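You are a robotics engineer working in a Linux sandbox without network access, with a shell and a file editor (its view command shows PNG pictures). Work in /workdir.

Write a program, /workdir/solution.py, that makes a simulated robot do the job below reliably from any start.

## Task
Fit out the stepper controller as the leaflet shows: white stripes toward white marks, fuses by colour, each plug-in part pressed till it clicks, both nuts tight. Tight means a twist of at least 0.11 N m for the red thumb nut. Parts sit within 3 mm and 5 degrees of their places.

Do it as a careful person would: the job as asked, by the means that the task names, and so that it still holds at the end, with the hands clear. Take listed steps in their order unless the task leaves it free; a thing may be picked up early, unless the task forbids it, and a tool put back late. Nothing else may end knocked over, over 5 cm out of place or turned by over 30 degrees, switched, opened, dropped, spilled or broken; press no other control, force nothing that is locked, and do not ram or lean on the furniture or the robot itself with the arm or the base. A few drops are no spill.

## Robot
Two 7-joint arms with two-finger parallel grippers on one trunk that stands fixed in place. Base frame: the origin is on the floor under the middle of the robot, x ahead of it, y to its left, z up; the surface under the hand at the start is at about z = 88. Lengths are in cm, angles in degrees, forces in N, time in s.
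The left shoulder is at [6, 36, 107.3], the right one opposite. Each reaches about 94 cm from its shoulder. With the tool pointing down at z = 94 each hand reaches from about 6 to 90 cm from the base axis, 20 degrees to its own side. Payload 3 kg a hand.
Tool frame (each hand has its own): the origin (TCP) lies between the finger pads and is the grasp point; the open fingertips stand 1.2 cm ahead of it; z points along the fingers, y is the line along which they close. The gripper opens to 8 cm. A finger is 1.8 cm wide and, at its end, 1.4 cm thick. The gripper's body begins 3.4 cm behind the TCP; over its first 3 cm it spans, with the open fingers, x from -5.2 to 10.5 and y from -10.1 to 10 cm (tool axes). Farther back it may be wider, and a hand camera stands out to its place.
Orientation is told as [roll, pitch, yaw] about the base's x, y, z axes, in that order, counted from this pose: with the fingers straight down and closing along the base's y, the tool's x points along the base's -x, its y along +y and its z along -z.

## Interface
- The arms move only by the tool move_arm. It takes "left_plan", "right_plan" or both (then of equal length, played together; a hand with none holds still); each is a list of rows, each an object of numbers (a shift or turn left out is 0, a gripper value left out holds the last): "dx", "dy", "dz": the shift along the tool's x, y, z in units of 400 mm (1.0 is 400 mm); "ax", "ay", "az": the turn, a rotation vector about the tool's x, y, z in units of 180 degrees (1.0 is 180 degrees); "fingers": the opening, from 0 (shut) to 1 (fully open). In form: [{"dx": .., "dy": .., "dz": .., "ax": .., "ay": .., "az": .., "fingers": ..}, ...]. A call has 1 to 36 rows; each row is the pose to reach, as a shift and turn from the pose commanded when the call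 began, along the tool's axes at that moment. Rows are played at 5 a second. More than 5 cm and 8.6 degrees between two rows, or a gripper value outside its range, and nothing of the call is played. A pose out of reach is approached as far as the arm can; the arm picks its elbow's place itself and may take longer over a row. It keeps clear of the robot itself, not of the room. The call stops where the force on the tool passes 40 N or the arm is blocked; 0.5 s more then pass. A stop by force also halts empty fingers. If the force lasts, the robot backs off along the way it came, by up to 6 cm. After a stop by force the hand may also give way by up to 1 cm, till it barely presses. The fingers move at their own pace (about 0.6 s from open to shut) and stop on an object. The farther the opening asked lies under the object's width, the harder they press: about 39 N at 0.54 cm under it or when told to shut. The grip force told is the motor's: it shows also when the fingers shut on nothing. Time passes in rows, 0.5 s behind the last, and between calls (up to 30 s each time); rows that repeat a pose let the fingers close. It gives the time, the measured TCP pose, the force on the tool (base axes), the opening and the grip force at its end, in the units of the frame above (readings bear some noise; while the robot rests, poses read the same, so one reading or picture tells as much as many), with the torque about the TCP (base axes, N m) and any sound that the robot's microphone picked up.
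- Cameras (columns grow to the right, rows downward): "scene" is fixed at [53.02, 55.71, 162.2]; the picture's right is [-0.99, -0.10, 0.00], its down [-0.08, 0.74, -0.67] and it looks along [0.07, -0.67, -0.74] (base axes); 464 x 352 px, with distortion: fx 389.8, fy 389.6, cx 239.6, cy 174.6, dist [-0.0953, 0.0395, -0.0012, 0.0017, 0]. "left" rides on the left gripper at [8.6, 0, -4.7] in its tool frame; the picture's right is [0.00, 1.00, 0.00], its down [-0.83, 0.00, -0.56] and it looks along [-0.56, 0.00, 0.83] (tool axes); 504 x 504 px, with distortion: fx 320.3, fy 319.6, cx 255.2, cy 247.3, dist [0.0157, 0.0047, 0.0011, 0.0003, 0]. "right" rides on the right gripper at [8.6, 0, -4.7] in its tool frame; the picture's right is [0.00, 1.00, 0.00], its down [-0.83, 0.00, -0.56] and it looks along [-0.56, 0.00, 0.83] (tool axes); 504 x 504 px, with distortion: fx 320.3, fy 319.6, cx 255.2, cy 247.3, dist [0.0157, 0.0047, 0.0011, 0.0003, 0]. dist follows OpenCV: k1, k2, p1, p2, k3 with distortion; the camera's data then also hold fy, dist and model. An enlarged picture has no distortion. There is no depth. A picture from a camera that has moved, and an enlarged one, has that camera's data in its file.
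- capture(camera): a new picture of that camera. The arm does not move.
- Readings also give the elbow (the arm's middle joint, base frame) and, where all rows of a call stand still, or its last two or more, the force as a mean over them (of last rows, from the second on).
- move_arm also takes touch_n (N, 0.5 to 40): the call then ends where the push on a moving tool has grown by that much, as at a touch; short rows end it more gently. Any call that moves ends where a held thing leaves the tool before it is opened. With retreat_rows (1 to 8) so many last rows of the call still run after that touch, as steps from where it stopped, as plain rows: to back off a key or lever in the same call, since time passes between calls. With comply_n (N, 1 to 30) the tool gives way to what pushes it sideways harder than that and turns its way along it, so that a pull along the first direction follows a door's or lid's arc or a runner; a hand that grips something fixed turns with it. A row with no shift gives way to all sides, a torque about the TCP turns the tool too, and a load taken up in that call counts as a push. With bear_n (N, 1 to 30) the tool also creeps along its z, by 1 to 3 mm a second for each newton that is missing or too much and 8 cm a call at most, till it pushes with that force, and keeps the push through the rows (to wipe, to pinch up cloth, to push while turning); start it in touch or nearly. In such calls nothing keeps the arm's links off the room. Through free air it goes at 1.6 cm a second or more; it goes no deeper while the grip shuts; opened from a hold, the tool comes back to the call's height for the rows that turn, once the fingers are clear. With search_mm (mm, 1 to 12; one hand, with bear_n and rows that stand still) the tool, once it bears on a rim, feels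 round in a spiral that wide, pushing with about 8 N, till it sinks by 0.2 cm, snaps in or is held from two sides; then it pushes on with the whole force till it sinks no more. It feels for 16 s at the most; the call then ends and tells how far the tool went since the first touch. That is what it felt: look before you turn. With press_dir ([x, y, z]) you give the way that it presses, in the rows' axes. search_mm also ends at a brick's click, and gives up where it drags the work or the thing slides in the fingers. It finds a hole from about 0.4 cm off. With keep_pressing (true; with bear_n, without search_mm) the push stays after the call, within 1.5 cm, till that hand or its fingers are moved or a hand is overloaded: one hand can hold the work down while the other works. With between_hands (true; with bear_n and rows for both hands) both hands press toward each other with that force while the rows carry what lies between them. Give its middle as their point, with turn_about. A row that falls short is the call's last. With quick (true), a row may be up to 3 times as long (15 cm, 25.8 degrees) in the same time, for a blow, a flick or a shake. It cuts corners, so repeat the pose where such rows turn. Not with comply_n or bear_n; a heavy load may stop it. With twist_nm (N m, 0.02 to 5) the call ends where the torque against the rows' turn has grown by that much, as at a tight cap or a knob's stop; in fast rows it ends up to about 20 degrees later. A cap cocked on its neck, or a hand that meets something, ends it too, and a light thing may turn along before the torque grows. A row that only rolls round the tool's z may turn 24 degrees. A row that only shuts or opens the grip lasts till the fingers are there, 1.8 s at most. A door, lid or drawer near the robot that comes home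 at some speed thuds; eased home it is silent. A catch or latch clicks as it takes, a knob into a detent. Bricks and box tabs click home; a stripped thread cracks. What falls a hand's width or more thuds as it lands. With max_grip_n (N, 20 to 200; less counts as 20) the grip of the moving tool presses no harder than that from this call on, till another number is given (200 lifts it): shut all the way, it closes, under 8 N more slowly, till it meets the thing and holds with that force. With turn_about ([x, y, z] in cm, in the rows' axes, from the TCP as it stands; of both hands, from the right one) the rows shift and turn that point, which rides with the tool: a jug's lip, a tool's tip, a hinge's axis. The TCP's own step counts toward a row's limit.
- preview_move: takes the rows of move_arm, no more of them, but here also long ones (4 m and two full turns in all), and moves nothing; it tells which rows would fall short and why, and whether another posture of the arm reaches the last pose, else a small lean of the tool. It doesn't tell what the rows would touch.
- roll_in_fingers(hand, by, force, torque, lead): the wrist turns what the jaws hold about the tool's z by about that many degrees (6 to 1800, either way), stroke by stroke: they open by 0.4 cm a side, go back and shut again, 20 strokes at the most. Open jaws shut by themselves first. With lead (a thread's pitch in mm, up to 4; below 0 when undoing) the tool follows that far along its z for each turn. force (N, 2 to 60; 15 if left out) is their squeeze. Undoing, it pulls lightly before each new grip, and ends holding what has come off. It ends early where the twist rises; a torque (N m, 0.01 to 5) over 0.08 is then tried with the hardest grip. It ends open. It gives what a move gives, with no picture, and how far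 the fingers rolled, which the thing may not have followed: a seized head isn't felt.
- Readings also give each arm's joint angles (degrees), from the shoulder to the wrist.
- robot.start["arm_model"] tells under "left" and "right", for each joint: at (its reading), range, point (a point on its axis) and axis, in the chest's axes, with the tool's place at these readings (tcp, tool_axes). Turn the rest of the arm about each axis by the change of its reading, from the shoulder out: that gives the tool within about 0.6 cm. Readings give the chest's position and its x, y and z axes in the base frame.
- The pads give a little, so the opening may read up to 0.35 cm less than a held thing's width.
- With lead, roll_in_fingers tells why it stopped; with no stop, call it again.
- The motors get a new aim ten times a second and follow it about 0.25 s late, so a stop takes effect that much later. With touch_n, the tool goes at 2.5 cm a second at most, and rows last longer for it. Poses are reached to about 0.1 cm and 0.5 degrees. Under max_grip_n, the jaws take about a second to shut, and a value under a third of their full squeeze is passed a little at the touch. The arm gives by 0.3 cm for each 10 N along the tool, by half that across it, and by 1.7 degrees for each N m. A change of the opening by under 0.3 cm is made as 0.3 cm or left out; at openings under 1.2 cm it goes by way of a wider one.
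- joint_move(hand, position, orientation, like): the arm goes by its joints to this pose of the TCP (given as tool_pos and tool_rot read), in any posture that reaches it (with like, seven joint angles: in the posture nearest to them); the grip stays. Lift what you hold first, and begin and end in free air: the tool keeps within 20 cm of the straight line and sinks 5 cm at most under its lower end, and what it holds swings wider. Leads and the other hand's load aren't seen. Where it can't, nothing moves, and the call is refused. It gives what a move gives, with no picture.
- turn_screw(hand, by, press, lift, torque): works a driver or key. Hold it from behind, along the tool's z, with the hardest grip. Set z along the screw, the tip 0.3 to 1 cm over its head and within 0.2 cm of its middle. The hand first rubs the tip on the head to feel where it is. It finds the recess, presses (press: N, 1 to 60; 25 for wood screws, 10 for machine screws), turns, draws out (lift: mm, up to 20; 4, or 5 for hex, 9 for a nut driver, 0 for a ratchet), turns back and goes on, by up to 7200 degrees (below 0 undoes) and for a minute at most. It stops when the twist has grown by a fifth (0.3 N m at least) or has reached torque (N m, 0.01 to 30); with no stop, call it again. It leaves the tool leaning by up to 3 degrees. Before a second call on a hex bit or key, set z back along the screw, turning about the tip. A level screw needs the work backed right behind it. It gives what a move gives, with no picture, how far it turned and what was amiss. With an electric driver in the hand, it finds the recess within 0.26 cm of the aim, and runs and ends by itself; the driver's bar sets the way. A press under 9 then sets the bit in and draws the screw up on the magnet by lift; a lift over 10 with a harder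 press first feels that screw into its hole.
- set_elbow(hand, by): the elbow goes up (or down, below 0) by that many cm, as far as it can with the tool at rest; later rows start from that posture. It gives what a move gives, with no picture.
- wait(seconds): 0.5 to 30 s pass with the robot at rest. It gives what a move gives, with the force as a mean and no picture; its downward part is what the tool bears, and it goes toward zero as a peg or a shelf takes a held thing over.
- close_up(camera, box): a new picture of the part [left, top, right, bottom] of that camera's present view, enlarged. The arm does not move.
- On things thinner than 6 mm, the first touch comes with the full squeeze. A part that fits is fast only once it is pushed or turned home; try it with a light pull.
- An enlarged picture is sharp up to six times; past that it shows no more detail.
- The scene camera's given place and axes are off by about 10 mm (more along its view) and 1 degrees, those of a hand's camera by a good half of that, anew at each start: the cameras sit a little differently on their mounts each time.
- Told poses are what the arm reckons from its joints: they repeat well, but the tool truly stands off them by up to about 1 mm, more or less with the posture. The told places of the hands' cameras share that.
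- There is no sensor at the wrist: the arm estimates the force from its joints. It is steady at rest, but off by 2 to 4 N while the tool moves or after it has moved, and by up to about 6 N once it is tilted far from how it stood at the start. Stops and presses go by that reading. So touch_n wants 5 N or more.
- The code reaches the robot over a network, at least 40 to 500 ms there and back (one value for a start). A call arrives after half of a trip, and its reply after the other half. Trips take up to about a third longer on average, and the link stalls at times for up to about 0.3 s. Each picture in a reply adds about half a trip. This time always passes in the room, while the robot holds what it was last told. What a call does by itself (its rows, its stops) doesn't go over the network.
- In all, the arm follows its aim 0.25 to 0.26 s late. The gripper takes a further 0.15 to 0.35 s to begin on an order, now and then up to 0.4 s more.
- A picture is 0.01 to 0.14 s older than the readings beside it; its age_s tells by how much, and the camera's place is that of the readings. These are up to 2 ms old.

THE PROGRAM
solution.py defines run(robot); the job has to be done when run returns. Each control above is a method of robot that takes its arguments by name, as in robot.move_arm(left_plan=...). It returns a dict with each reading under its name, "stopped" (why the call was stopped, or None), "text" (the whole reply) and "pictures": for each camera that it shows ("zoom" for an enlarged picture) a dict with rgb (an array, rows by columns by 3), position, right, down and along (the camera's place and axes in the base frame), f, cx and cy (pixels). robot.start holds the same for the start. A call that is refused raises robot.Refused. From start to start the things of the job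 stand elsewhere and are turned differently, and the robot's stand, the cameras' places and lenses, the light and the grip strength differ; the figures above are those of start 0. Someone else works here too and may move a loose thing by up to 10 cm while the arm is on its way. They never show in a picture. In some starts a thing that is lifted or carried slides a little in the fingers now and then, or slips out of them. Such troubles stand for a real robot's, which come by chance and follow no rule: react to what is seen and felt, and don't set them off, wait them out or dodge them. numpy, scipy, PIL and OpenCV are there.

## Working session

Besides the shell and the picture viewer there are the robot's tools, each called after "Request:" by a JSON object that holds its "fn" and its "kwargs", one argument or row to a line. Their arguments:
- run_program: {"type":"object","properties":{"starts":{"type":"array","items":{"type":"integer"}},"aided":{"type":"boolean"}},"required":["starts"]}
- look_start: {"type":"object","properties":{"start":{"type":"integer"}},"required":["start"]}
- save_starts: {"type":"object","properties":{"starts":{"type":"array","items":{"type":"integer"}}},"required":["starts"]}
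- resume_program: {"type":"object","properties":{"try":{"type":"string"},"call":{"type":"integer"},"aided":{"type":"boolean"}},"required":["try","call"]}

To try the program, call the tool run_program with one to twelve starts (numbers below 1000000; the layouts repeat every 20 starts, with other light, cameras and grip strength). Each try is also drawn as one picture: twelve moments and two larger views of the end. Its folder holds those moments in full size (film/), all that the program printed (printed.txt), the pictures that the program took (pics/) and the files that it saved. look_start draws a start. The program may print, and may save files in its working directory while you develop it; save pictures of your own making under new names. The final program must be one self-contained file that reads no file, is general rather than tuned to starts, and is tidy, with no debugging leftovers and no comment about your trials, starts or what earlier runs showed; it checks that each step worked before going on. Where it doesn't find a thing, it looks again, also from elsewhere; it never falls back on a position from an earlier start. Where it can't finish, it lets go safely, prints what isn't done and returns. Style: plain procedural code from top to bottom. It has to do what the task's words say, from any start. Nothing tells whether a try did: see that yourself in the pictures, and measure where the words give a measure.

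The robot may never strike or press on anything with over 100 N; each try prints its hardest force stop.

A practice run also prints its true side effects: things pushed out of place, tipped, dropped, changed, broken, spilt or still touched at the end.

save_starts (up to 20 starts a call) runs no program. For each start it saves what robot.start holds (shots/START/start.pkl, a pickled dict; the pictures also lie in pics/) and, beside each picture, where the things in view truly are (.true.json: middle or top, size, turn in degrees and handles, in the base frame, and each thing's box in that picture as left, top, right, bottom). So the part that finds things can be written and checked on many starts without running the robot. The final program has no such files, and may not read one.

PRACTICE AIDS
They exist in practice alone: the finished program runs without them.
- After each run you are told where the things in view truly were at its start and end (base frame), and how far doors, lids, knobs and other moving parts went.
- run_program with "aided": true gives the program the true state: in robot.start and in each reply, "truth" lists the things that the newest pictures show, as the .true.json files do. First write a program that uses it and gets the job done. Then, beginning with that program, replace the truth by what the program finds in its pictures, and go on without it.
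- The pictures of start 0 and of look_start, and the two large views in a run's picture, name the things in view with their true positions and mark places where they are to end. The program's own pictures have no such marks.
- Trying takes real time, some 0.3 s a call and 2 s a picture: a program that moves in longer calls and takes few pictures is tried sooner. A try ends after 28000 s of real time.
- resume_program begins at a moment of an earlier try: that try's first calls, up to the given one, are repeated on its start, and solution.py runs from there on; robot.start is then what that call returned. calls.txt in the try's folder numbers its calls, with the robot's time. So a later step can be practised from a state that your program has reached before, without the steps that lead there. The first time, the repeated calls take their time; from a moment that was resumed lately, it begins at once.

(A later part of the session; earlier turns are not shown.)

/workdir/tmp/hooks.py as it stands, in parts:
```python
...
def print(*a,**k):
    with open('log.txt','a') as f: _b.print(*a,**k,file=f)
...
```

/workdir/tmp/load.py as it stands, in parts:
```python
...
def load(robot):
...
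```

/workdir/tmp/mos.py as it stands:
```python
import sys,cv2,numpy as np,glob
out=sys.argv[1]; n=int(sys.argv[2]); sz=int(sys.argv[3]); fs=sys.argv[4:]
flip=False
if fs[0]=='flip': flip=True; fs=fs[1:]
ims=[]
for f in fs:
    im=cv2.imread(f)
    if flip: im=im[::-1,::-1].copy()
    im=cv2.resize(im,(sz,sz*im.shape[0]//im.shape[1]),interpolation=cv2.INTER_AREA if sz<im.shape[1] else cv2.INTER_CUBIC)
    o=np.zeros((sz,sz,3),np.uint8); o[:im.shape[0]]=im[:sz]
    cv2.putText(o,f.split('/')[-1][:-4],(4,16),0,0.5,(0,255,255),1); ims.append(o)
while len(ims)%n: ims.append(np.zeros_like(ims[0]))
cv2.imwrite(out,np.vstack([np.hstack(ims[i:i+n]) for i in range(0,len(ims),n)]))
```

```bash
cd /workdir
sed -i 's/            l=re.sub(r.hold /            if re.match(r"(\\.\\.)?(\\[v\\d+\\] )?m \\D+ 0\\.[12]",l.strip()): continue\n&/' tmp/blk.py; python3 tmp/blk.py 1300 022_start65 022_start66 022_start67
```

```text
#### 022_start65
== terminal block [-1.7  4.4] call 73 t=675
  plan left g 2 w1.15 from (-22.6,-0.1,-3.7|-0,0,90) L0 to (-1.6,4.4,0.1|0,0,-0) L0
  [v030] m terminal block 0.79 (-22.6,-0.1,-3.7|-0,-0,90)
  DROP terminal block 0.73 [-7.28  3.19  6.4 ] []
  Trying again: the left hand did not get the terminal block to where it was sent
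  [v031] m terminal block 0.57 (-5.2,2.9,0.9|16,90,-13)t91
  Not done: no hand can bring the terminal block to its place
== knob [ 8.1 -3.9] call 128 t=1058
  plan right g 2 w1.80 from (27.1,-4.6,-3.7|0,0,-0) L0 to (8.1,-3.9,0.7|0,0,-0) L0
  [v037] m knob 0.80 (27.2,-4.6,-3.7|-0,-0,-0)
  DROP knob 0.59 [16.93 -4.26  1.45] []
  Trying again: the right hand did not get the knob to where it was sent
  [v038] m knob 0.74 (15.3,-1.5,-2.1|1,-179,-0)t179
  plan right g 1 w1.80 from (15.3,-1.5,-2.1|1,-179,-0)t179 L1 to (-4.3,-6.2,0.9|-69,69,69)t90 L90
  [v039] m knob 0.62 (15.3,-1.5,-2.1|0,-179,-1)t179
  [v040] held 0.33 0.29      c149 move r bear_n=5 [-4.38 -6.05  1.24] h=-1.04 F [2.3, 2.3, 3.9] Tz -0.2 w 1.72 |
  plan left g 1 w1.80 from (-4.3,-6.2,0.9|-69,69,69)t90 L9 to (-14.2,1.5,-2.8|-127,0,127)t90 L9
  [v041] m knob 0.33 (-4.2,-4.7,0.8|72,68,-66)t92
  Trying again: the knob has moved
  plan right g 1 w1.80 from (-4.2,-4.7,0.8|65,78,-76)t92 L20 to (-4.3,-5.4,0.0|0,0,90) L75
  Trying again: the knob is not where it was seen
  ..[v046] m knob 0.31 (3.0,13.1,-5.2|-66,63,69)t84
  ..[v056] m knob 0.49 (-2.0,-6.6,-5.2|65,74,-65)t92
  Not done: no hand can bring the knob to its place
== driver [5.1 0.3] call 192 t=1435
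  plan left g 2 w1.40 from (-13.4,-4.7,-3.7|0,-0,-0) L0 to (5.1,0.2,0.1|0,0,0) L0
  [v059] m driver 0.76 (-13.4,-4.7,-3.7|-0,-0,0)
  DROP driver 0.74 [ 0.85 -0.73  3.7 ] []
  Trying again: the left hand did not get the driver to where it was sent
  [v060] m driver 0.63 (-0.0,-0.9,0.0|0,0,1)
  plan right g 2 w1.40 from (-0.0,-0.9,0.0|0,0,1) L0 to (5.1,0.2,0.1|0,0,0) L0
  [v061] m driver 0.65 (0.0,-1.0,0.0|0,0,1)
  [v062] held 0.70 0.65  board 0.48 (0.0,-0.0,-0.0|0,-0,-0)..!
== driver [-1.7  0.3] call 232 t=1652
  plan left g 2 w1.40 from (-22.6,-4.7,-3.7|0,0,-0) L0 to (-1.6,0.3,0.1|0,0,0) L0
  [v065] m driver 0.75 (-22.6,-4.7,-3.7|-0,-0,0)
  [v066] held 0.71 0.73  board 0.50 (0.0,0.0,-0.0|0,0,0)... <c245 bear_n=30 search_mm=2.5 [-1.95 0.39 3.32] the left tool went since the first touch: [-0.07, 0.29, 0.07]>.
  [v067] held 0.73 0.80  board 0.52 (0.0,0.0,-0.0|0,0,0)... <c255 bear_n=30 search_mm=2.5 [-1.44 0.58 3.32] the left tool went since the first touch: [0.14, -0.26, 0.1]>.
  [v068] held 0.74 0.81  board 0.50 (0.0,0.0,-0.0|0,0,0)... <c265 bear_n=30 search_mm=2.5 [-1.93 0.66 3.32] the left tool went since the first touch: [0.2, 0.32, 0.07]>.
  [v069] held 0.75 0.84  board 0.50 (0.0,0.0,-0.0|0,0,0)... <c275 bear_n=30 search_mm=2.5 [-1.54 0.71 3.27] the left tool went since the first touch: [0.29, 0.02, 0.06]>.
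  Trying again: the driver did not go home
  [v070] held 0.67 0.72      c282 move l bear_n=5 [-22.57  -4.6   -1.44] h=-3.73 F [-0.4, 0.6, 5.2] Tz 0.04 w 1.3 |
  plan left g 2 w1.40 from (-22.6,-4.7,-3.7|0,0,-0) L0 to (-1.6,0.3,0.1|0,0,0) L0
  [v071] m driver 0.76 (-22.5,-4.6,-3.7|0,-0,0)
  [v072] held 0.68 0.83  board 0.50 (0.0,0.0,-0.0|0,0,0)... <c297 bear_n=30 search_mm=2.5 [-1.56 0.55 3.28] stopped in row 3 (left hand): the force on the too ...
== yellow fuse [-1.4 -3.9] call 423 t=3116
  plan right g 2 w0.50 from (13.4,-4.7,-3.6|0,0,-0) L0 to (-1.3,-3.9,0.1|0,0,0) L0
  [v088] m yellow fuse 0.88 (13.4,-4.7,-3.6|0,-0,0)
  DROP yellow fuse 0.20 [13.43 -4.71  3.26] []
  Trying again: the right hand did not get the yellow fuse to where it was sent
  [v089] m yellow fuse 0.71 (13.4,-4.6,-3.6|-0,0,-1)
  plan right g 2 w0.50 from (13.4,-4.6,-3.6|-0,0,-1) L0 to (-1.3,-3.9,0.1|0,0,0) L0
  [v090] m yellow fuse 0.90 (13.4,-4.6,-3.6|0,-0,-1)
  [v091] held 0.47 0.53  board 0.55 (0.0,-0.0,0.0|0,0,0)..!
#### 022_start66
== terminal block [-1.7  4.4] call 85 t=724
  plan right g 2 w1.15 from (-22.6,-0.1,-3.7|0,0,90) L5 to (-1.6,4.3,0.1|0,0,-0) L5
  [v032] m terminal block 0.79 (-22.6,-0.0,-3.7|-0,-0,89)
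  DROP terminal block 0.80 [-4.75  3.74  5.18] []
  Trying again: the right hand did not get the terminal block to where it was sent
  [v033] m terminal block 0.61 (-2.0,2.7,0.6|-58,-85,83)t91
  Not done: no hand can bring the terminal block to its place
== driver [5.1 0.3] call 136 t=942
  plan right g 2 w1.40 from (-13.4,-4.7,-3.7|0,-0,0) L0 to (5.0,0.2,0.1|0,0,-0) L0
  [v040] m driver 0.59 (-13.4,-4.6,-3.7|0,0,0)
  DROP driver 0.27 [-11.99  -4.13   3.8 ] []
  Trying again: the right hand did not get the driver to where it was sent
  ..[v043] m driver 0.61 (-13.1,-5.0,-3.7|0,-0,0)
  plan right g 2 w1.40 from (-13.1,-5.0,-3.7|0,-0,0) L0 to (5.0,0.2,0.1|0,0,-0) L0
  [v044] m driver 0.55 (-13.1,-4.9,-3.7|-0,0,0)
  [v045] held 0.73 0.72  board 0.53 (-0.0,-0.0,0.0|0,-0,-0).. <c163 bear_n=30 [5.09 0.38 2.32] stopped in row 6 (right hand): the force on the tool passed its limit >
== relay [ 5.  -3.9] call 266 t=1736
  plan right g 2 w1.95 from (18.0,-0.2,-3.7|0,-0,-0) L0 to (5.1,-4.1,0.1|0,0,1) L0
  [v060] m relay 0.83 (18.0,-0.1,-3.7|0,0,-0)
  DROP relay 0.60 [10.29 -2.53  6.4 ] []
  Trying again: the right hand did not get the relay to where it was sent
  [v061] m relay 0.67 (18.1,-2.1,-2.9|-117,11,123)t87
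  plan right g 0 w2.71 from (18.1,-2.1,-2.9|-117,11,123)t87 L0 to (17.3,1.5,-3.0|0,90,0)t90 L3
  [v062] m relay 0.81 (18.1,-2.0,-3.0|-119,13,121)t89
  [v063] held 0.77 0.85      c286 move r bear_n=5 [18.61  1.51 -1.95] h=-4.46 F [1.3, -0.3, 4.8] Tz 0.03 w 2.46 |
  plan right g 1 w1.93 from (17.3,1.5,-3.0|0,90,0)t90 L0 to (-4.2,-5.6,0.0|0,0,91) L90
  [v064] m relay 0.90 (17.3,1.5,-3.0|-0,90,0)t91
  [v065] held 0.59 0.79 SLID     c298 move r bear_n=5 [-4.22 -6.19  1.9 ] h=-0.61 F [-3.6, -1.1, 5.8] Tz -0.22 w 1.87 |
  plan right g 2 w1.95 from (-4.2,-5.6,0.0|0,0,91) L0 to (5.1,-4.1,0.1|-0,-0,-178) L0
  [v066] m relay 0.81 (-4.2,-5.5,0.0|0,-0,91)
  [v067] held 0.61 0.72  board 0.49 (0.0,-0.3,0.0|0,-0,1)..!
== pillar [8.  0.3] call 315 t=1984
  plan right g 2 w1.40 from (22.5,4.8,-3.7|0,0,-0) L0 to (8.0,0.1,0.0|0,0,1) L0
  [v068] m pillar 0.79 (22.6,4.8,-3.7|-0,-0,-0)
  DROP pillar 0.28 [21.43  4.46  2.65] []
  Trying again: the right hand did not get the pillar to where it was sent
  [v069] m pillar 0.33 (14.0,-5.9,-3.0|128,-5,-121)t93
  m pillar 0.35 (15.9,-5.9,-3.0|127,0,-125)t91
  m pillar 0.41 (15.0,-5.9,-3.0|131,-3,-119)t95
  m pillar 0.46 (19.5,-5.9,-3.0|-126,-2,127)t90
  plan right g 1 w1.40 from (16.5,-5.9,-3.0|-126,0,-126)t90 L1 to (-4.2,-5.6,0.0|0,0,-88) L90
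  [v070] m pillar 0.41 (19.0,-5.8,-3.0|124,-0,-129)t88 <c329 touch_n=8 [18.61 -5.86 -1.93] stopped in row 2 (right hand): the force on the tool changed by as muc>
  Trying again: the fingers met something on their way down to the pillar
  [v071] m pillar 0.32 (14.0,-5.9,-3.0|128,-1,-125)t91
  m pillar 0.42 (15.2,-5.9,-3.0|128,-3,-121)t93
  m pillar 0.35 (16.1,-5.9,-3.0|-126,-1,127)t89
  plan right g 0 w2.44 from (15.2,-5.9,-3.0|128,-3,-121)t93 L0 to (16.5,-2.5,-3.0|-127,-0,127)t90 L5
  [v072] m pillar 0.35 (14.9,-5.6,-3.1|124,-2,-128)t88
  Trying again: the pillar was not between the fingers as it should be
  [v073] m pillar 0.35 (14.3,-6.4,-3.0|-127,-2,123)t92
  m pillar 0.37 (15.4,-6.4,-3.0|-124,-0,127)t89
  plan ri ...
== bridge [0.  0.3] call 424 t=3098
  plan right g 2 w3.00 from (0.0,11.0,-2.9|-0,-0,-0) L0 to (0.1,-1.1,3.0|0,0,-1) L0
  [v093] m bridge 0.30 (0.3,9.9,-3.7|0,0,176)
  Trying again: the bridge is not where it was seen
  [v094] m bridge 0.52 (0.5,9.4,-2.9|0,0,176)
  plan right g 2 w3.00 from (0.5,9.4,-2.9|0,0,-3) L0 to (0.1,-1.1,3.0|0,0,-1) L0
  [v095] m bridge 0.56 (0.6,9.5,-2.9|0,0,176)
  [v096] held 0.48 0.49  board 0.45 (0.1,-1.4,0.0|0,-0,-1)..
== nut [-8.   0.3] call 443 t=3508
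  plan right g 2 w1.60 from (22.6,-0.2,-3.7|-0,0,-0) L0 to (-7.8,-0.9,3.3|0,0,-1) L0
  [v097] Trying again: the nut is not where it was seen
  ..[v100] m nut 0.63 (22.3,-3.1,-2.9|74,65,-68)t91
  m nut 0.63 (27.5,-3.5,-2.9|71,69,-69)t91
  plan right g 1 w1.60 from (27.5,-3.5,-2.9|71,69,-69)t91 L0 to (-4.3,-6.8,0.0|0,0,88) L91
  [v101] m nut 0.87 (27.5,-3.5,-2.9|71,69,-70)t91
  [v102] held 0.80 0.79      c460 move r bear_n=5 [-4.42 -7.42  1.14] h=-3.69 F [-3.5, -1.7, 6.7] Tz -0.08 w 1.41 |
  plan right g 2 w1.60 from (-4.3,-6.8,0.0|0,0,88) L0 to (-7.8,-0.9,3.3|0,0,178) L0
  [v103] m nut 0.83 (-4.4,-6.7,-0.0|-0,-0,-0)
  [v104] held 0.65 0.66  board 0.51 (0.1,-1.4,0.0|0,-0,-1) <c473 touch_n=7 [-7.86 -0.93 5.31] stopped in row 3 (right hand): the force on the tool changed by as muc>.
== nut [8.  0.3] call 476 t=3653
  plan right g 2 w1.60 from (27.1,-0.2,-3.7|-0,0,-0) L0 to (8.1,-1.3,3.3|0,0,-1) L0
  [v105] Trying again: the nut is not where it was seen
  ..[v108] m nut 0.62 (22.3,-3.1,-2.9|72,67,-70)t91
  plan right g 0 w1.38 from (22.3,-3.1,-2.9|72,67,-70)t91 L0 to (21.3,-2.5,-2.9|0,90,0)t90 L1
  [v109] m nut 0.71 (22.4,-3.1,-2.9|69,68,-72)t89
  [v110] held 0.02 0.09 SLID     c492 move r bear_n=5 [22.23 -2.42 -2.08] h=-6.98 F [-1.2, -1.5, 4.6] Tz 0.11 w 1.17 |
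  plan right g 1 w1.60 from (21.3,-2.5,-2.9|0,90,0)t90 L0 to (-4.3,-6.7,0.0|0,0,88) L90
  [v111] m nut 0.80 (21.7,-2.6,-2.9|-3,90,1)t91
  [v112] held 0.75 0.76      c504 move r bear_n=5 [-4.44 -7.26  1.21] h=-3.69 F [-2.3, -2.4, 5.8] Tz 0.09 w 1.41 |
  plan right g 2 w1.60 from (-4.3,-6.7,0.0|0,0,88) L0 to (8.1,-1.3,3.3|0,0,178) L0
  [v113] m nut 0.84 (-4.3,-6.6,0.0|-0,-0,-0)
  [v114] held 0.70 0.70  board 0.52 (0.1,-1.4,0.0|0,0,-1).
#### 022_start67
== terminal block [-5.1  4.4] call 85 t=749
  plan left g 2 w1.15 from (-27.2,-0.0,-3.7|0,-0,-0) L0 to (-5.0,4.3,0.1|0,0,0) L0
  [v032] m terminal block 0.82 (-27.2,-0.1,-3.7|0,0,0)
  DROP terminal block 0.76 [-9.51  3.48  4.6 ] []
  Trying again: the left hand did not get the terminal block to where it was sent
  ..[v036] m terminal block 0.88 (2.6,7.0,-2.7|128,-2,-125)t91
  Not done: no hand can bring the terminal block to its place
== driver [5.1 0.3] call 127 t=1002
  plan right g 2 w1.40 from (-13.4,-4.6,-3.7|0,-0,0) L0 to (5.0,0.2,0.1|0,0,-0) L0
  [v041] m driver 0.62 (-13.3,-4.7,-3.7|0,0,0)
  DROP driver 0.69 [-0.58 -1.13  3.7 ] []
  Trying again: the right hand did not get the driver to where it was sent
  [v042] m driver 0.57 (-1.6,-2.0,0.7|67,-3,-4)t67
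  plan left g 0 w1.64 from (-1.6,-2.0,0.7|67,-3,-4)t67 L0 to (-14.2,1.5,-3.0|52,-52,-78)t67 L1
  [v043] m driver 0.58 (-1.6,-2.0,0.7|65,-2,-4)t66
  [v044] held 0.30 0.32      c149 move l bear_n=5 [-14.97   1.59  -1.63] h=-4.09 F [1.2, 3.8, 5.8] Tz 0.19 w 1.45 |
  plan left g 1 w1.53 from (-14.2,1.5,-3.0|52,-52,-78)t67 L0 to (-1.4,-2.3,0.0|0,0,179) L67
  [v045] m driver 0.51 (-13.5,1.6,-2.4|86,-88,-55)t115
  Trying again: the driver has moved
  plan left g 1 w1.53 from (-13.5,1.6,-2.4|86,-88,-55)t115 L17 to (-1.4,-5.4,0.0|0,0,179) L98
  [v046] m driver 0.39 (-15.4,1.6,-2.4|91,90,51)t120
  Trying again: the driver has moved
  plan right g 0 w2.80 from (-15.4,1.6,-2.4|91,90,51)t120 L0 to (-17.7,1.5,-2.4|86,-86,-56)t114 L6
  [v047] m driver 0.71 (-14.1,1.6,-3.0|50,-50,-79)t65
  Trying again: the driver has moved
  plan left g 1 w1.53 from (-14.1,1.6,-3.0|50,-50,-79)t65 L0 to (-1.4,-2.3,0.0|0,0,179) L65
  [v048] m driver 0.47 (-14.3,1.5,-3.0|49,-53,-78)t66 ...
== driver [1.7 0.3] call 196 t=1474
  plan right g 2 w1.40 from (-18.0,-4.7,-3.7|-0,-0,89) L0 to (1.6,0.2,0.1|0,0,0) L0
  [v054] m driver 0.64 (-17.9,-4.7,-3.7|-0,-0,89)
  DROP driver 0.51 [-9.64 -2.55  6.4 ] []
  Trying again: the right hand did not get the driver to where it was sent
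  ..[v080] m driver 0.56 (-31.0,-7.1,-5.3|-83,70,74)t98
  plan left g 2 w1.40 from (-22.5,-4.6,-3.7|0,0,0) L0 to (1.6,0.2,0.1|0,0,0) L0
  [v081] m driver 0.78 (-22.6,-4.7,-3.7|0,-0,0)
  [v082] held 0.68 0.71  board 0.69 (-0.0,-0.0,0.0|0,0,0).!
== red fuse [-7.4 -3.9] call 304 t=3344
  plan right g 2 w0.50 from (18.0,-4.5,-3.6|0,0,1) L0 to (-7.3,-4.0,0.1|0,0,0) L0
  [v091] m red fuse 0.71 (18.0,-4.6,-3.6|-0,-0,-0)
  DROP red fuse 0.90 [-5.9  -4.04  3.8 ] []
  Trying again: the right hand did not get the red fuse to where it was sent
  [v092] m red fuse 0.44 (-6.8,-2.3,0.2|62,-71,-65)t89
  plan left g 1 w1.81 from (-6.8,-2.3,0.2|-73,-64,74)t89 L18 to (18.0,-4.5,-3.6|0,0,1) L72
  Trying again: the red fuse is not where it was seen
  ..[v146] m red fuse 0.52 (-6.6,-3.1,0.8|123,14,-126)t89
  Not done: no hand can bring the red fuse to its place
== nut [-8.   0.3] call 481 t=4448
  plan right g 2 w1.60 from (22.5,-0.0,-3.7|-0,0,0) L0 to (-7.9,-0.0,3.3|0,0,1) L0
  [v161] m nut 0.94 (22.6,-0.0,-3.7|-0,-0,0) <c487  [12.13 -0.08 5.37] stopped in row 10 (right hand): the held thing left the tool>
  SLIP
  [v162] Trying again: the right hand did not get the nut to where it was sent
  [v163] m nut 0.78 (14.8,-0.0,-3.7|-0,-0,0)
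  plan right g 2 w1.60 from (14.8,-0.0,-3.7|-0,-0,0) L0 to (-7.9,-0.0,3.3|0,0,1) L0
  [v164] m nut 0.94 (14.8,-0.0,-3.7|0,0,0)
  [v165] held 0.74 0.76  board 0.35 (0.0,-0.2,0.0|0,-0,1) <c501 touch_n=7 [-7.92 -0.12 5.45] stopped in row 3 (right hand): the force on the tool changed by as muc>.
== nut [8.  0.3] call 504 t=4524
  plan right g 2 w1.60 from (27.1,-0.0,-3.7|-0,0,0) L0 to (8.0,0.1,3.3|0,0,1) L0
  [v166] m nut 0.95 (27.2,-0.0,-3.7|0,-0,0) <c510  [20.97 0.11 1.28] stopped in row 8 (right hand): the held thing left the tool>
  SLIP
  [v167] Trying again: the right hand did not get the nut to where it was sent
  ..[v170] m nut 0.76 (23.2,0.0,-3.7|0,0,0)
  plan right g 2 w1.60 from (23.2,0.0,-3.7|0,0,0) L0 to (8.0,0.1,3.3|0,0,1) L0
  [v171] m nut 0.95 (23.3,0.0,-3.7|-0,-0,0)
  [v172] held 0.72 0.74  board 0.57 (0.0,-0.2,0.0|-0,0,0) <c526 touch_n=7 [8.07 0.26 5.44] stopped in row 3 (right hand): the force on the tool changed by as muc>.
```

```bash
cd /workdir && python3 tmp/blk.py 2000 022_start61 | head -c 7000; echo; python3 tmp/blk.py 2200 022_start64 | head -c 6000
```

```text
#### 022_start61
== terminal block [5.1 4.4] call 45 t=604
  plan left g 2 w1.15 from (-13.4,0.0,-3.7|0,0,-0) L10 to (5.1,4.4,0.1|0,0,0) L10
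  [v026] m terminal block 0.76 (-13.4,-0.0,-3.7|-0,-0,0)
  DROP terminal block 0.32 [-10.8    0.65   7.54] []
  Trying again: the left hand did not get the terminal block to where it was sent
  [v027] m terminal block 0.57 (-24.2,0.0,-3.1|66,-73,-73)t90
  m terminal block 0.56 (-19.1,-0.8,-3.1|73,-65,-64)t91
  plan left g 2 w1.15 from (-18.0,0.0,-3.7|0,0,0) L10 to (5.1,4.4,0.1|0,0,0) L10
  [v028] m terminal block 0.74 (-17.7,-0.0,-3.7|-0,0,7)
  [v029] held 0.38 0.39  board 0.69 (0.0,-0.1,-0.0|-0,0,0)..!
== terminal block [1.7 4.4] call 69 t=702
  plan left g 1 w2.03 from (-24.2,0.0,-3.1|66,-73,-73)t90 L0 to (-1.3,-5.5,0.0|-0,-0,-180) L90
  [v030] m terminal block 0.35 (-25.3,1.2,-3.1|91,0,-6)t91
  Trying again: the terminal block has moved
  plan left g 0 w2.68 from (-25.3,1.2,-3.1|91,0,-6)t91 L0 to (-18.5,0.4,-3.1|0,127,127)t90 L4
  [v031] m terminal block 0.30 (-24.2,0.1,-3.1|-72,-62,65)t89
  Trying again: the terminal block is not where it was seen
  [v032] m terminal block 0.55 (-19.1,-0.8,-3.2|70,-60,-64)t87
  plan left g 0 w2.24 from (-19.1,-0.8,-3.2|70,-60,-64)t87 L0 to (-18.5,0.4,-3.1|0,127,127)t90 L3
  [v033] m terminal block 0.51 (-19.2,-0.9,-3.1|71,-65,-63)t90
  [v034] held 0.20 0.29 SLID     c85 move l bear_n=5 [-18.56   1.57  -2.12] h=-4.55 F [0.0, 1.3, 4.2] Tz 0.07 w 2.0 |
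  plan left g 1 w2.03 from (-18.5,0.4,-3.1|0,127,127)t90 L0 to (-1.3,-5.5,0.0|-0,-0,-180) L90
  [v035] m terminal block 0.45 (-18.7,0.1,-3.2|6,122,123)t89
  [v036] held 0.61 0.62      c97 move l bear_n=5 [-1.35 -6.3   1.89] h=-0.54 F [3.2, 1.8, 6.7] Tz -0.07 w 2.0 |
  plan left g 0 w2.21 from (-1.3,-5.5,0.0|-0,-0,-180) L0 to (-15.0,1.5,-3.7|0,0,0) L0
  [v037] m terminal block 0.76 (-1.3,-5.4,0.0|0,-0,-179)
  [v038] held 0.00 0.08 SLID     c110 move l bear_n=5 [-15.09   1.4   -1.47] h=-3.89 F [1.4, 0.8, 2.2] Tz 0.13 w 1.1 |
  plan left g 2 w1.15 from (-15.0,1.5,-3.7|0,0,0) L0 to (1.7,4.2,0.1|0,0,0) L0
  [v039] m terminal block 0.81 (-15.0,1.2,-3.7|-0,0,-38)
  Trying again: the terminal block has moved
  plan left g 2 w1.15 from (-15.0,1.2,-3.7|-0,0,-38) L0 to (1.7,4.2,0.1|0,0,0) L0
  [v040] m terminal block 0.80 (-14.9,1.2,-3.7|-0,0,-39)
  [v041] held 0.54 0.56  board 0.69 (0.0,-0.0,-0.0|0,0,-0)..!
== terminal block [-1.7  4.4] call 128 t=948
  plan left g 2 w1.15 from (-22.6,0.0,-3.7|0,0,90) L0 to (-1.6,4.3,0.1|0,0,-0) L0
  [v042] Trying again: the terminal block is not where it was seen
  [v043] m terminal block 0.58 (-24.2,0.0,-3.1|67,-73,-72)t90
  plan left g 1 w2.03 from (-24.2,0.0,-3.1|67,-73,-72)t90 L0 to (-1.3,-5.5,0.0|0,0,180) L90
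  [v044] Trying again: the terminal block is not where it was seen
  ..[v052] m terminal block 0.70 (2.6,7.0,-2.7|126,-2,-125)t91
  Not done: no hand can bring the terminal block to its place
== terminal block [-5.1  4.4] call 145 t=1240
  plan left g 2 w1.15 from (-27.2,0.0,-3.7|0,-0,-0) L0 to (-5.0,4.3,0.1|0,0,-0) L0
  [v053] m terminal block 0.77 (-27.3,0.1,-3.7|-0,-0,4)
  DROP terminal block 0.49 [-18.43   1.8    1.85] []
  Trying again: the left hand did not get the terminal block to where it was sent
  [v054] m terminal block 0.59 (-24.2,0.0,-3.1|67,-73,-73)t90
  m terminal block 0.61 (-18.4,1.6,-3.7|-0,-0,3)
  plan left g 2 w1.15 from (-18.4,1.6,-3.7|-0,-0,3) L0 to (-5.0,4.3,0.1|0,0,-0) L0
  [v055] m terminal block 0.84 (-18.3,1.6,-3.7|-0,-0,3)
  [v056] held 0.56 0.55  board 0.58 (0.0,-0.0,0.0|-0,0,0)..!
== driver [-1.7  0.3] call 228 t=1567
  plan left g 2 w1.40 from (-22.6,-4.5,-3.7|-0,0,-0) L0 to (-1.6,0.2,0.1|0,0,-0) L0
  [v065] m driver 0.78 (-22.6,-4.5,-3.7|0,0,0)
  DROP driver 0.94 [-1.67  0.37  5.3 ] []
  Trying again: the left hand did not get the driver to where it was sent
  [v066] m driver 0.56 (-2.5,0.2,0.8|4,-100,-3)t101
  plan left g 0 w2.25 from (-2.5,0.2,0.8|4,-100,-3)t101 L0 to (-14.2,1.4,-2.9|-0,-95,-0)t95 L8
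  [v067] m driver 0.31 (-2.2,0.2,0.8|138,-2,-114)t101
  Trying again: the driver is not where it was seen
  ..[v133]   plan left g 2 w1.40 from (-27.2,-4.5,-3.7|-0,-0,-89) L0 to (-1.6,0.2,0.1|0,0,-0) L0
  [v134] m driver 0.41 (-27.2,-4.4,-3.7|-0,-0,-90)
  [v135] held 0.79 0.80  board 0.56 (0.0,-0.0,0.0|0,0,-0)... <c338 bear_n=30 search_mm=2.5 [-1.58 0.39 2.88] stopped in row 3 (left hand): it sank and bears again, or is held from>. <c340  [-1.6 0.52 2.72] stopped in row 10 (left hand): the force on the tool passed its limit >
  [v136] held 0.36 0.81 SLID board 0.56 (0.0,-0.0,0.0|0,0,-0)... <c349 bear_n=30 search_mm=2.5 [-1.66 0.21 2.73] stopped in row 3 (left hand): it sank and bears again, or is held from>. <c351  [-1.67 0.32 2.71] stopped in row 9 (left hand): the force on the tool passed its limit a>
  [v137] held 0.66 0.79  board 0.51 (-0.0,-0.1,0.0|0,0,0)... <c360 bear_n=30 search_mm=2.5 [-1.69 0.11 2.65] stopped in row 3 (left hand): it sank and bears again, or is held from>. <c362  [-1.72 0.2 2.64] stopped in row 8 (left hand): the force on the tool passed its limit a>
  [v138] held 0.67 0.80  board 0.53 (-0.0,-0.2,0.0|0,0,0)... <c371 bear_n=30 search_mm=2.5 [-1.71 0.13 2.7] the left tool went since the first touch: [-0.12, -0.06, 0.07]>. <c373  [-1.76 0.31 2.73] stopped in row 9 (left hand): the force on the tool passed its limit a>
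  Trying again: the driver did not go home
  [v139] held 0.41 0.44      c379 move l bear_n=5 [-26.99  -4.5   -1.73] h=-3.84 F [-0.8, 1.2, 5.7] Tz 0.0 w 1.31 |
  ..[v205]   plan left g 2 w1.40 from (-27.2,- ...
== relay [ 5.  -3.9] call 922 t=12627
  plan right g 2 w1.95 from (17.9,-0.2,-3.7|-0,-0,0) L0 to (4.7,-4.2,0.1|0,0,1) L0
  [v407] m relay 0.88 (18.0,-0.1,-3.7|0,0,-0)
  DROP relay 0.28 [16.7  -0.54  1.95] []
  Trying again: the right hand did not get the relay to where it was sent
  [v408] m relay 0.66 (16.4,1.7,-2.7|0,-126,-127)t90
  plan right g 1 w1.51 from (16.4,1.7,-2.7|0,-126,-127)t90 L0 to (-4.6,-6.0,0.0|-0,-0,-179) L90
  [v409] m relay 0.88 (16.4,1.8,-2.7|-0,-126,-127)t89
  Trying again: the right hand did not get where it was sent
  Not done: the right hand did not get where it was sent <c940 touch_n=7 [16.45 3.03 -2.41] stopped in row 1 (right hand): the force on the tool changed by as muc>

#### 022_start64
== terminal block [5.1 4.4] call 45 t=603
  plan left g 2 w1.15 from (-13.4,0.0,-3.7|0,0,-0) L5 to (5.1,4.4,0.1|0,0,0) L5
  [v026] m terminal block 0.80 (-13.4,-0.0,-3.7|0,0,0)
  DROP terminal block 0.53 [-4.98  2.03  6.89] []
  Trying again: the left hand did not get the terminal block to where it was sent
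  [v027] m terminal block 0.70 (-4.8,2.0,0.0|0,0,-0)
  plan right g 2 w1.15 from (-4.8,2.0,0.0|0,0,-0) L0 to (5.1,4.4,0.1|0,0,0) L0
  [v028] m terminal block 0.79 (-4.8,2.0,0.0|0,-0,0)
  [v029] held 0.22 0.48 SLID board 0.65 (0.0,-0.0,0.0|-0,-0,0)..!
== driver [5.1 0.3] call 141 t=971
  plan left g 2 w1.40 from (-13.4,-4.5,-3.7|-0,-0,0) L0 to (5.1,0.3,0.1|0,0,0) L0
  [v040] m driver 0.77 (-13.5,-4.6,-3.7|0,-0,0)
  DROP driver 0.92 [5.12 0.51 5.3 ] []
  Trying again: the left hand did not get the driver to where it was sent
  ..[v043] m driver 0.47 (5.9,0.9,0.8|4,97,4)t98
  plan right g 0 w2.33 from (5.9,0.9,0.8|4,97,4)t98 L0 to (14.2,5.4,-2.9|0,95,0)t95 L6
  [v044] Trying again: the driver is not where it was seen
  ..[v110]   plan left g 2 w1.40 from (-18.0,-4.5,-3.7|0,-0,90) L0 to (5.1,0.3,0.1|0,0,0) L0
  [v111] m driver 0.71 (-18.0,-4.6,-3.7|0,0,90)
  [v112] held 0.61 0.77  board 0.69 (-0.0,-0.2,0.0|0,0,1)... <c251 bear_n=30 search_mm=2.5 [4.09 0. 3.04] the left tool went since the first touch: [-0.44, 0.76, -0.01]>.
  [v113] held 0.58 0.77 SLID board 0.68 (-0.0,-0.2,0.0|0,0,1)... <c261 bear_n=30 search_mm=2.5 [4.76 0.19 2.97] the left tool went since the first touch: [-0.21, -0.03, -0.02]>. <c263  [4.66 0.39 3.02] stopped in row 7 (left hand): the force on the tool passed its limit a>
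  [v114] held 0.48 0.77 SLID board 0.68 (0.0,-0.2,0.0|0,0,1)... <c272 bear_n=30 search_mm=2.5 [4.33 0.34 2.91] the left tool went since the first touch: [-0.01, 0.39, -0.01]>. <c274  [4.33 0.39 2.89] stopped in row 7 (left hand): the force on the tool passed its limit a>
  [v115] held 0.64 0.62t20  board 0.68 (0.1,-0.4,0.0|-0,0,0)... <c283 bear_n=30 search_mm=2.5 [4.93 -0.16 2.89] the left tool went since the first touch: [-0.36, -0.04, 0.04]>. <c285  [4.93 -0.09 2.89] stopped in row 7 (left hand): the force on the tool passed its limit a>
  Trying again: the driver did not go home
  [v116] held 0.55 0.58      c291 move l bear_n=5 [-18.17  -4.81  -1.59] h=-3.97 F [-2.8, 0.1, 5.2] Tz 0.3 w 1.29 |
  ..[v168] m driver 0.48 (5.9,0.2,0.8|-2,101,2)t101
  plan right g 0 w2.46 from (5.9,0.2,0.8|-2,101,2)t101 L0 to (14.2,5.4,-2.9|0,95,0)t95 L6
  [v169] m driver 0.33 (5.8,-0.0,1.2|96,82,54)t118
  Trying again: the driver has moved
  plan right g 0 w2.41 from (5.8,-0.0,1.2|96,82,54)t118 L0 to (14.2,5.5,-2.4|86,86,56)t114 L6
  [v170] Trying again: the driver is not where it was seen
  ..[v236]   plan left g 2 w1.40 from (-18.0,-4.5,-3. ...
== driver [1.7 0.3] call 999 t=18779
  [v598] m driver 0.60 (-3.7,-2.3,0.5|56,-55,71)t73
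  Not done: no hand can bring the driver to its place
== red fuse [-7.4 -3.9] call 1026 t=19024
  plan right g 2 w0.50 from (18.0,-4.8,-3.6|0,0,0) L0 to (-6.9,-4.5,0.1|0,0,-2) L0
  [v603] m red fuse 0.90 (18.0,-4.7,-3.6|0,0,0)
  DROP red fuse 0.42 [ 9.21 -4.69  5.12] []
  Trying again: the right hand did not get the red fuse to where it was sent
  ..[v608] m red fuse 0.65 (12.7,1.6,-3.5|39,97,100)t87
  plan right g 1 w1.81 from (12.7,1.6,-3.5|39,97,100)t87 L17 to (18.0,-4.8,-3.6|-0,-0,-179) L70
  [v609] m red fuse 0.77 (12.8,1.8,-3.4|42,100,100)t90 <c1050  [18.05 -6.16 4.22] stopped in row 24 (right hand): the held thing left the tool>
  SLIP
  [v610] Trying again: the right hand did not get where it was sent
  [v611] m red fuse 0.58 (16.5,-3.4,-3.4|77,65,66)t93
  Not done: no hand can bring the red fuse to its place
== blue fuse [-4.4 -3.9] call 1055 t=19161
  plan right g 2 w0.50 from (22.5,-4.8,-3.6|0,0,0) L0 to (-3.9,-4.6,0.1|0,0,-2) L0
  [v612] m blue fuse 0.88 (22.6,-4.8,-3.6|-0,-0,-0)
  DROP blue fuse 0.32 [16.72 -4.79  1.75] []
  Trying again: the right hand did not get the blue fuse to where it was sent
  m blue fuse 0.31 (8.9,-3.1,0.2|68,68,74)t88
  m blue fuse 0.39 (10.0,-5.7,0.2|-5,122,130)t86
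  Not done: no hand can bring the blue fuse to its place
== relay [ 1.8 -3.9] call 1080 t=19335
  plan right g 2 w1.95 from (13.3,-0.2,-3.7|0,-0,-0) L5 to (2.2,-3.7,0.1|0,0,2) L5
  [v616] m relay 0.89 (13.4,-0.1,-3.7|0,-0,0) <c1084 touch_n=8 [13.52 -0.06 -0.48] stopped in row 2 (right hand): the force on the tool changed by as muc>
  Trying again: the fingers met something on their way down to the relay
  [v617] m relay 0.72 (13.4,-0.2,-3.7|0,-0,0)
  plan right g 2 w1.95 from (13.4,-0.2,-3.7|0,-0,0) L5 to (2.2,-3.7,0.1|0,0,2) L5
  [v618] m relay 0.89 (13.4,-0.1,-3.7|-0,-0,0) <c1090 touch_n=8 [13.49 -0.08 -0.47] stopped in row 2 (right hand): the force on the tool changed by as muc>
  Trying again: the fingers met something on their way down to the relay
  [v619] m relay 0.74 (13.4,-0.2,-3.7|0,0,0)
  plan right g 2 w1.95 from (13.4,-0.2,-3.7|0,0,0) L5 to (2.2,-3.7,0.1|0,0,2) L5
  [v620] m relay 0.89 (13.4,-0.1,-3.7|-0,-0,0) <c1096 touch_n=8 [13.44 -0.16 -0.43] stopped in row 2 (right hand): the force on the tool changed by as muc>
  Trying again: the fingers met something on their way down to the relay
  [v621] m relay 0.75 (13.4,-0.2,-3.7|0,0,0)
  plan right g 2 w1.95 from (13.4,-0.2,-3.7|0,0,0) L5 to (2.2,-3.7,0.1|0,0,2) L5
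  [v622] m relay 0.89 (13.4,-0.1,-3.7|0,0,0) <c1102 touch_n=8 [13.55 -0.13 -0.5] stopped in row 1 (right hand): the force on the tool changed by as muc>
  Trying again: the fingers met something on their way down to the relay
  [v623] m relay 0.72 (13.4,-0.2,-3.7|0,0,0)
  plan right g 2 w1.95 from (13.4,-0.2,-3.7|0,0,0) L5 to (2.2,-3.7,0.1|0,0,2) L5
  [v624] m relay 0.88 (13.4,-0.1,-3.7|-0,-0,0) <c1108 touch_n=8 [13.53 -0.03 -0.48] stopped in row 2 (right hand): the force on the tool changed by as muc>
  Trying again: the fingers met something on their way down to the relay
  [v625] m relay 0.73 (13.4,-0.2,-3.7|-0,-0,0)
  plan right g 2 w1.95 from (13
```

```bash
cd /workdir && for f in runs/0*/log.txt runs/0*/printed.txt; do grep -H "left the tool" $f | cut -c1-170; done | sed 's/runs\///' ; ls -d runs/* | wc -l
```

```text
018_start37/log.txt:    c271 move r  [7.99 0.28 8.19] h=5.75 F [0.0, 0.2, 0.2] Tz 0.09 w 0.0 | stopped in row 12 (right hand): the held thing left the tool
018_start43/log.txt:    c145 move l  [-1.84 -0.62  7.48] h=5.08 F [1.4, -0.8, 0.6] Tz 0.03 w 0.0 | stopped in row 14 (left hand): the held thing left the tool
018_start43/log.txt:    c361 move r  [22.   -0.16  7.01] h=2.17 F [-1.8, 2.1, -1.6] Tz -0.04 w 0.0 | stopped in row 13 (right hand): the held thing left the tool hea
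022_start64/log.txt:    c916 move l  [ 0.38 -1.47  3.71] h=1.32 F [-0.1, 2.5, -4.0] Tz 0.02 w 0.0 | stopped in row 16 (left hand): the held thing left the tool
022_start64/log.txt:    c1050 move r  [18.05 -6.16  4.22] h=1.91 F [2.8, -0.6, -2.7] Tz 0.3 w 0.0 | stopped in row 24 (right hand): the held thing left the tool
022_start66/log.txt:    c367 move r  [14.06 -6.27  2.25] h=-0.17 F [-1.1, -1.0, -2.3] Tz 0.12 w 0.0 | stopped in row 3 (right hand): the held thing left the tool
022_start67/log.txt:    c487 move r  [12.13 -0.08  5.37] h=0.56 F [1.6, -0.9, 0.5] Tz -0.05 w 0.0 | stopped in row 10 (right hand): the held thing left the tool
022_start67/log.txt:    c510 move r  [20.97  0.11  1.28] h=-3.66 F [1.1, 0.3, -0.8] Tz -0.06 w 0.0 | stopped in row 8 (right hand): the held thing left the tool
010_start0/printed.txt:    move_arm left {} pos [64.29, 14.66, 101.81] [0.0, -0.2, -23.1] F [1.9, 1.5, -0.5] T [-0.16, 0.23, -0.05] w 0.0 29.6 | stopped in row 6 (le
013_start11/printed.txt:    c254 move r  [17.94 -0.01  6.52] F [-1.0, 0.6, 0.1] Tz 0.01 w 0.0 | stopped in row 4 (right hand): the held thing left the tool
55
```

```bash
cd /workdir && rm -f tmp/m.png && python3 tmp/mos.py tmp/m.png 4 400 runs/022_start60/v061.png runs/022_start63/v031.png runs/022_start63/v048.png runs/022_start65/v031.png runs/022_start66/v033.png runs/022_start67/v036.png runs/022_start67/v092.png runs/022_start61/v066.png runs/022_start61/v067.png runs/022_start64/v043.png runs/022_start64/v044.png runs/022_start61/v030.png runs/022_start65/v040.png runs/022_start65/v041.png runs/022_start66/v070.png runs/022_start67/v045.png
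```

```text
(no output)
```

View /workdir/tmp/m.png

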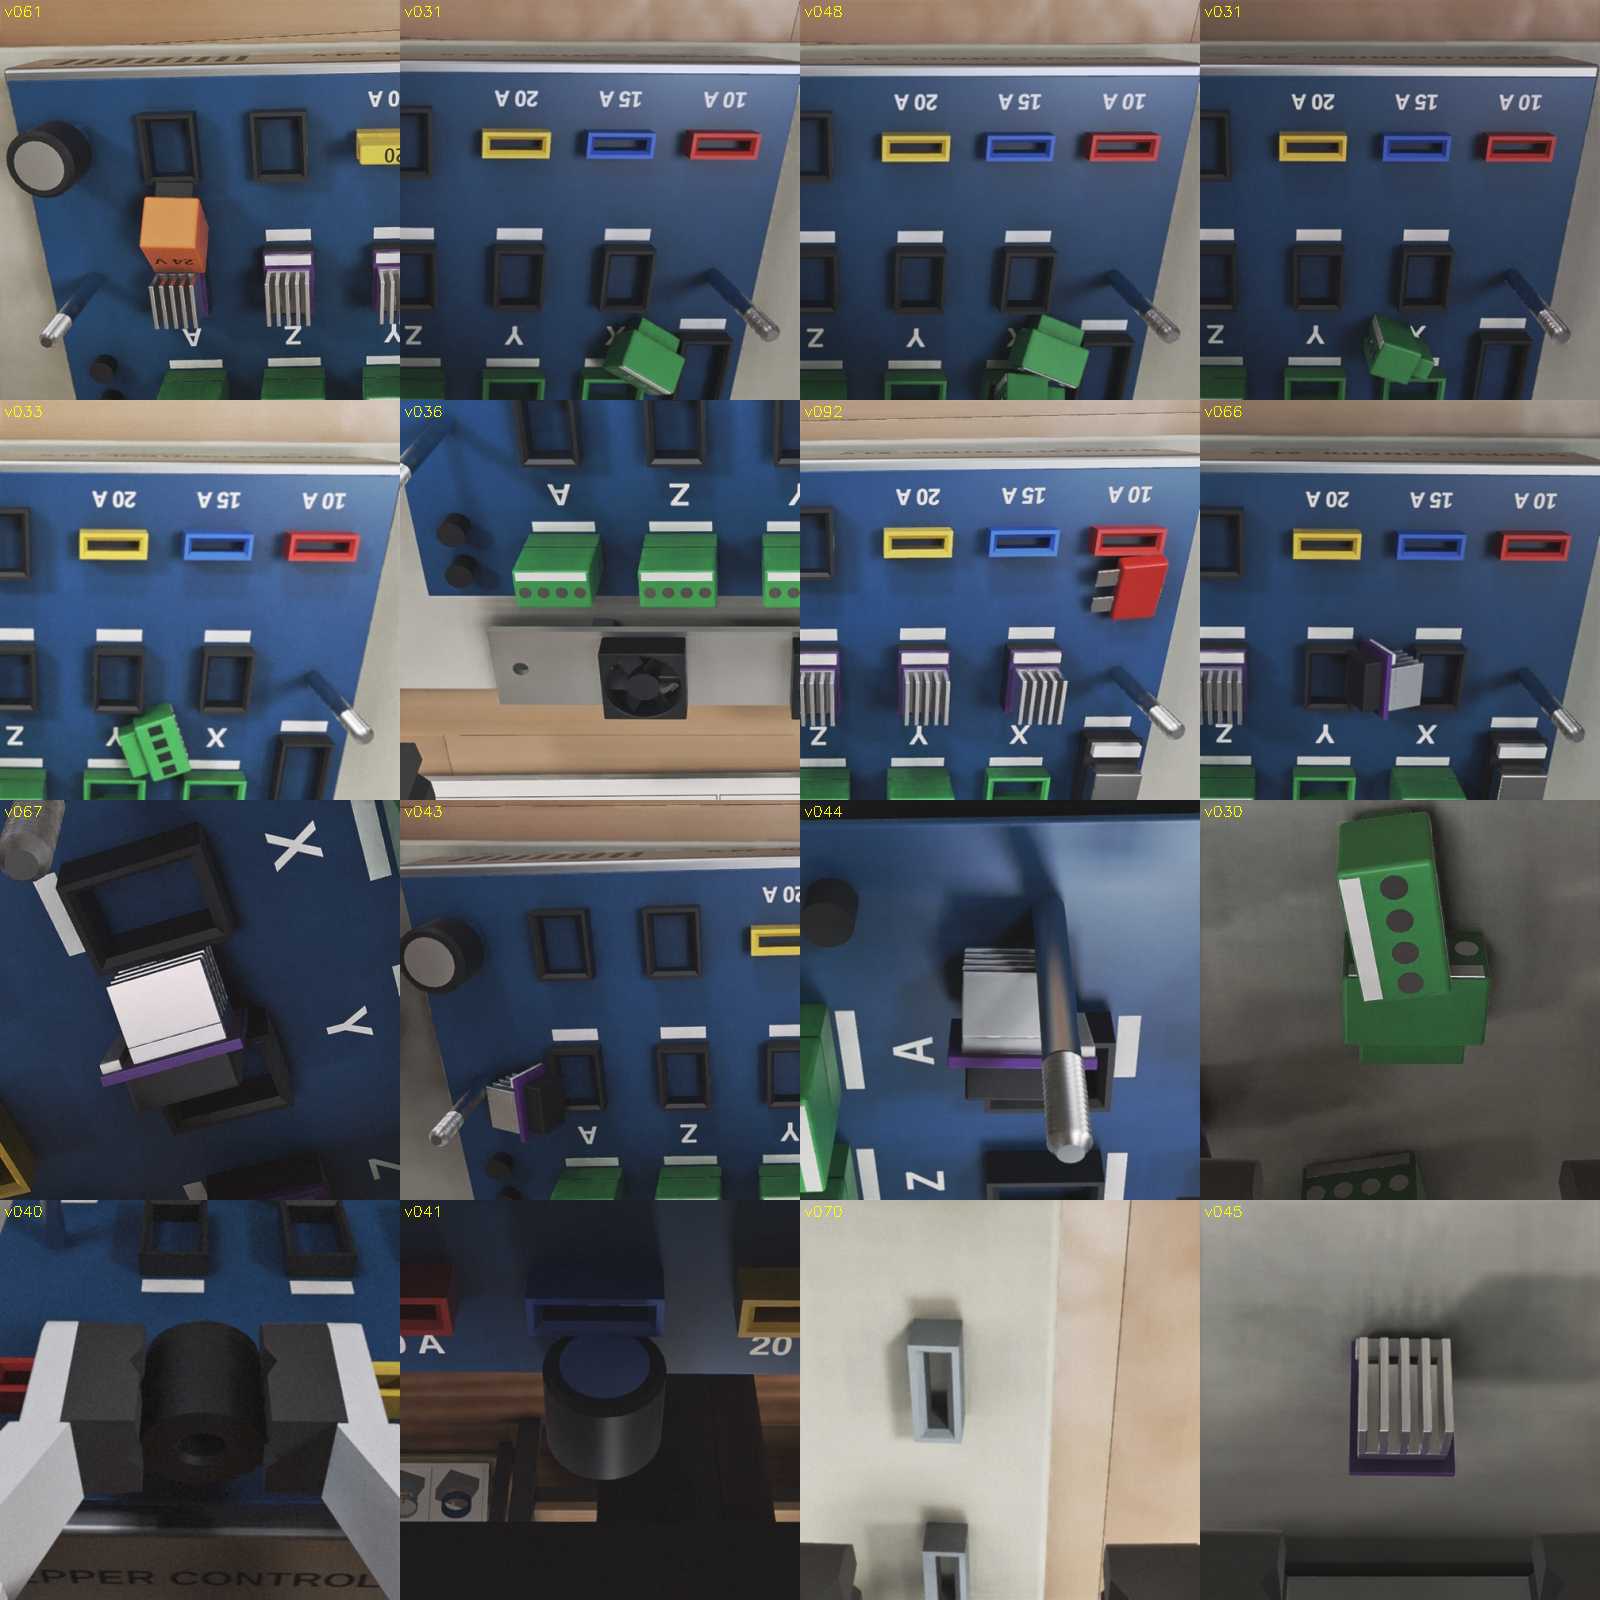

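```bash
cd /workdir && grep -n -A12 "v409" runs/022_start61/log.txt | cut -c1-260 | head -16; sed -n '930,942p' runs/022_start61/calls.txt; python3 - <<'EOF'
import json,glob,numpy as np
for s in (0,1,2,4,7,13):
    T=[]
    for f in glob.glob(f'shots/{s}/pics/*.true.json'): 
        j=json.load(open(f)); T+= j if isinstance(j,list) else j.get('things',j)
    b=[t for t in T if 'base' in t['name']][0]; yaw=np.radians(b['yaw']); R=np.array([[np.cos(yaw),np.sin(yaw)],[-np.sin(yaw),np.cos(yaw)]])
    seen=set()
    for t in T:
        if any(k in t['name'] for k in('driver','terminal','fuse','relay','pillar','nut','knob','module','bridge','base')) or t['name'] in seen: continue
        seen.add(t['name']); c=t.get('centre') or t.get('top')
        print(s,t['name'],np.round(R@(np.array(c[:2])-b['centre'][:2]),1),round(c[2]-94.13,1),t.get('size'),t.get('yaw'))
EOF
```

```text
295:[v409] m relay 0.88 (16.47,1.82,-2.79|-0.1,-126.5,-127.9)t89
296-Trying again: the right hand did not get where it was sent
297-Not done: the right hand did not get where it was sent
298-    c940 move r touch_n=7 [16.45  3.03 -2.41] h=-4.82 F [-1.4, 0.6, 1.4] Tz -0.42 w 1.47 | stopped in row 1 (right hand): the force on the tool changed by as much as was asked
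299-== pillar [8.  0.3] call 942 t=12722
300-  plan right hold (0.00,0.00,3.00|0.0,0.0,180.0) g 2 w1.40 from (22.56,4.80,-3.74|-0.0,0.0,-0.0) L0 to (7.66,-0.03,0.00|0.0,0.0,1.0) L0
301-[v410] m pillar 0.80 (22.64,4.86,-3.76|-0.0,-0.0,-0.0)
302-[v411] held 0.60 (-0.03,0.00,-0.03|0.1,0.0,-0.0) 0.62 (0.03,-0.00,-0.07|0.2,0.1,-0.0)  board 0.51 (-0.33,-0.51,0.04|-0.1,0.2,1.1)
303-    c953 move r bear_n=5 [ 7.69 -0.09  3.11] h=0.07 F [-2.4, -0.3, 4.5] Tz -0.31 w 1.29 | 
304-== pillar [-8.   0.3] call 955 t=12768
305-  plan left hold (0.00,0.00,3.00|0.0,0.0,0.0) g 2 w1.40 from (-22.60,5.09,-3.76|0.0,0.0,-0.0) L0 to (-8.33,-0.36,0.00|0.0,0.0,1.1) L0
306-[v412] m pillar 0.80 (-22.62,5.10,-3.75|-0.0,0.0,-0.0)
307-[v413] held 0.67 (0.00,-0.02,-0.02|0.0,-0.0,-0.0) 0.68 (0.02,-0.02,-0.03|0.1,-0.1,-0.0)  board 0.50 (-0.32,-0.46,0.00|-0.0,0.0,1.0)
930 7035.2 s move_arm
931 7039.8 s move_arm
932 7040.3 s close_up
933 7061.5 s move_arm
934 7061.8 s close_up
935 7065.0 s move_arm
936 7067.4 s move_arm
937 7069.4 s move_arm
938 7076.4 s move_arm
939 7083.2 s move_arm
940 7084.9 s move_arm
941 7086.9 s move_arm
942 7088.4 s move_arm
```

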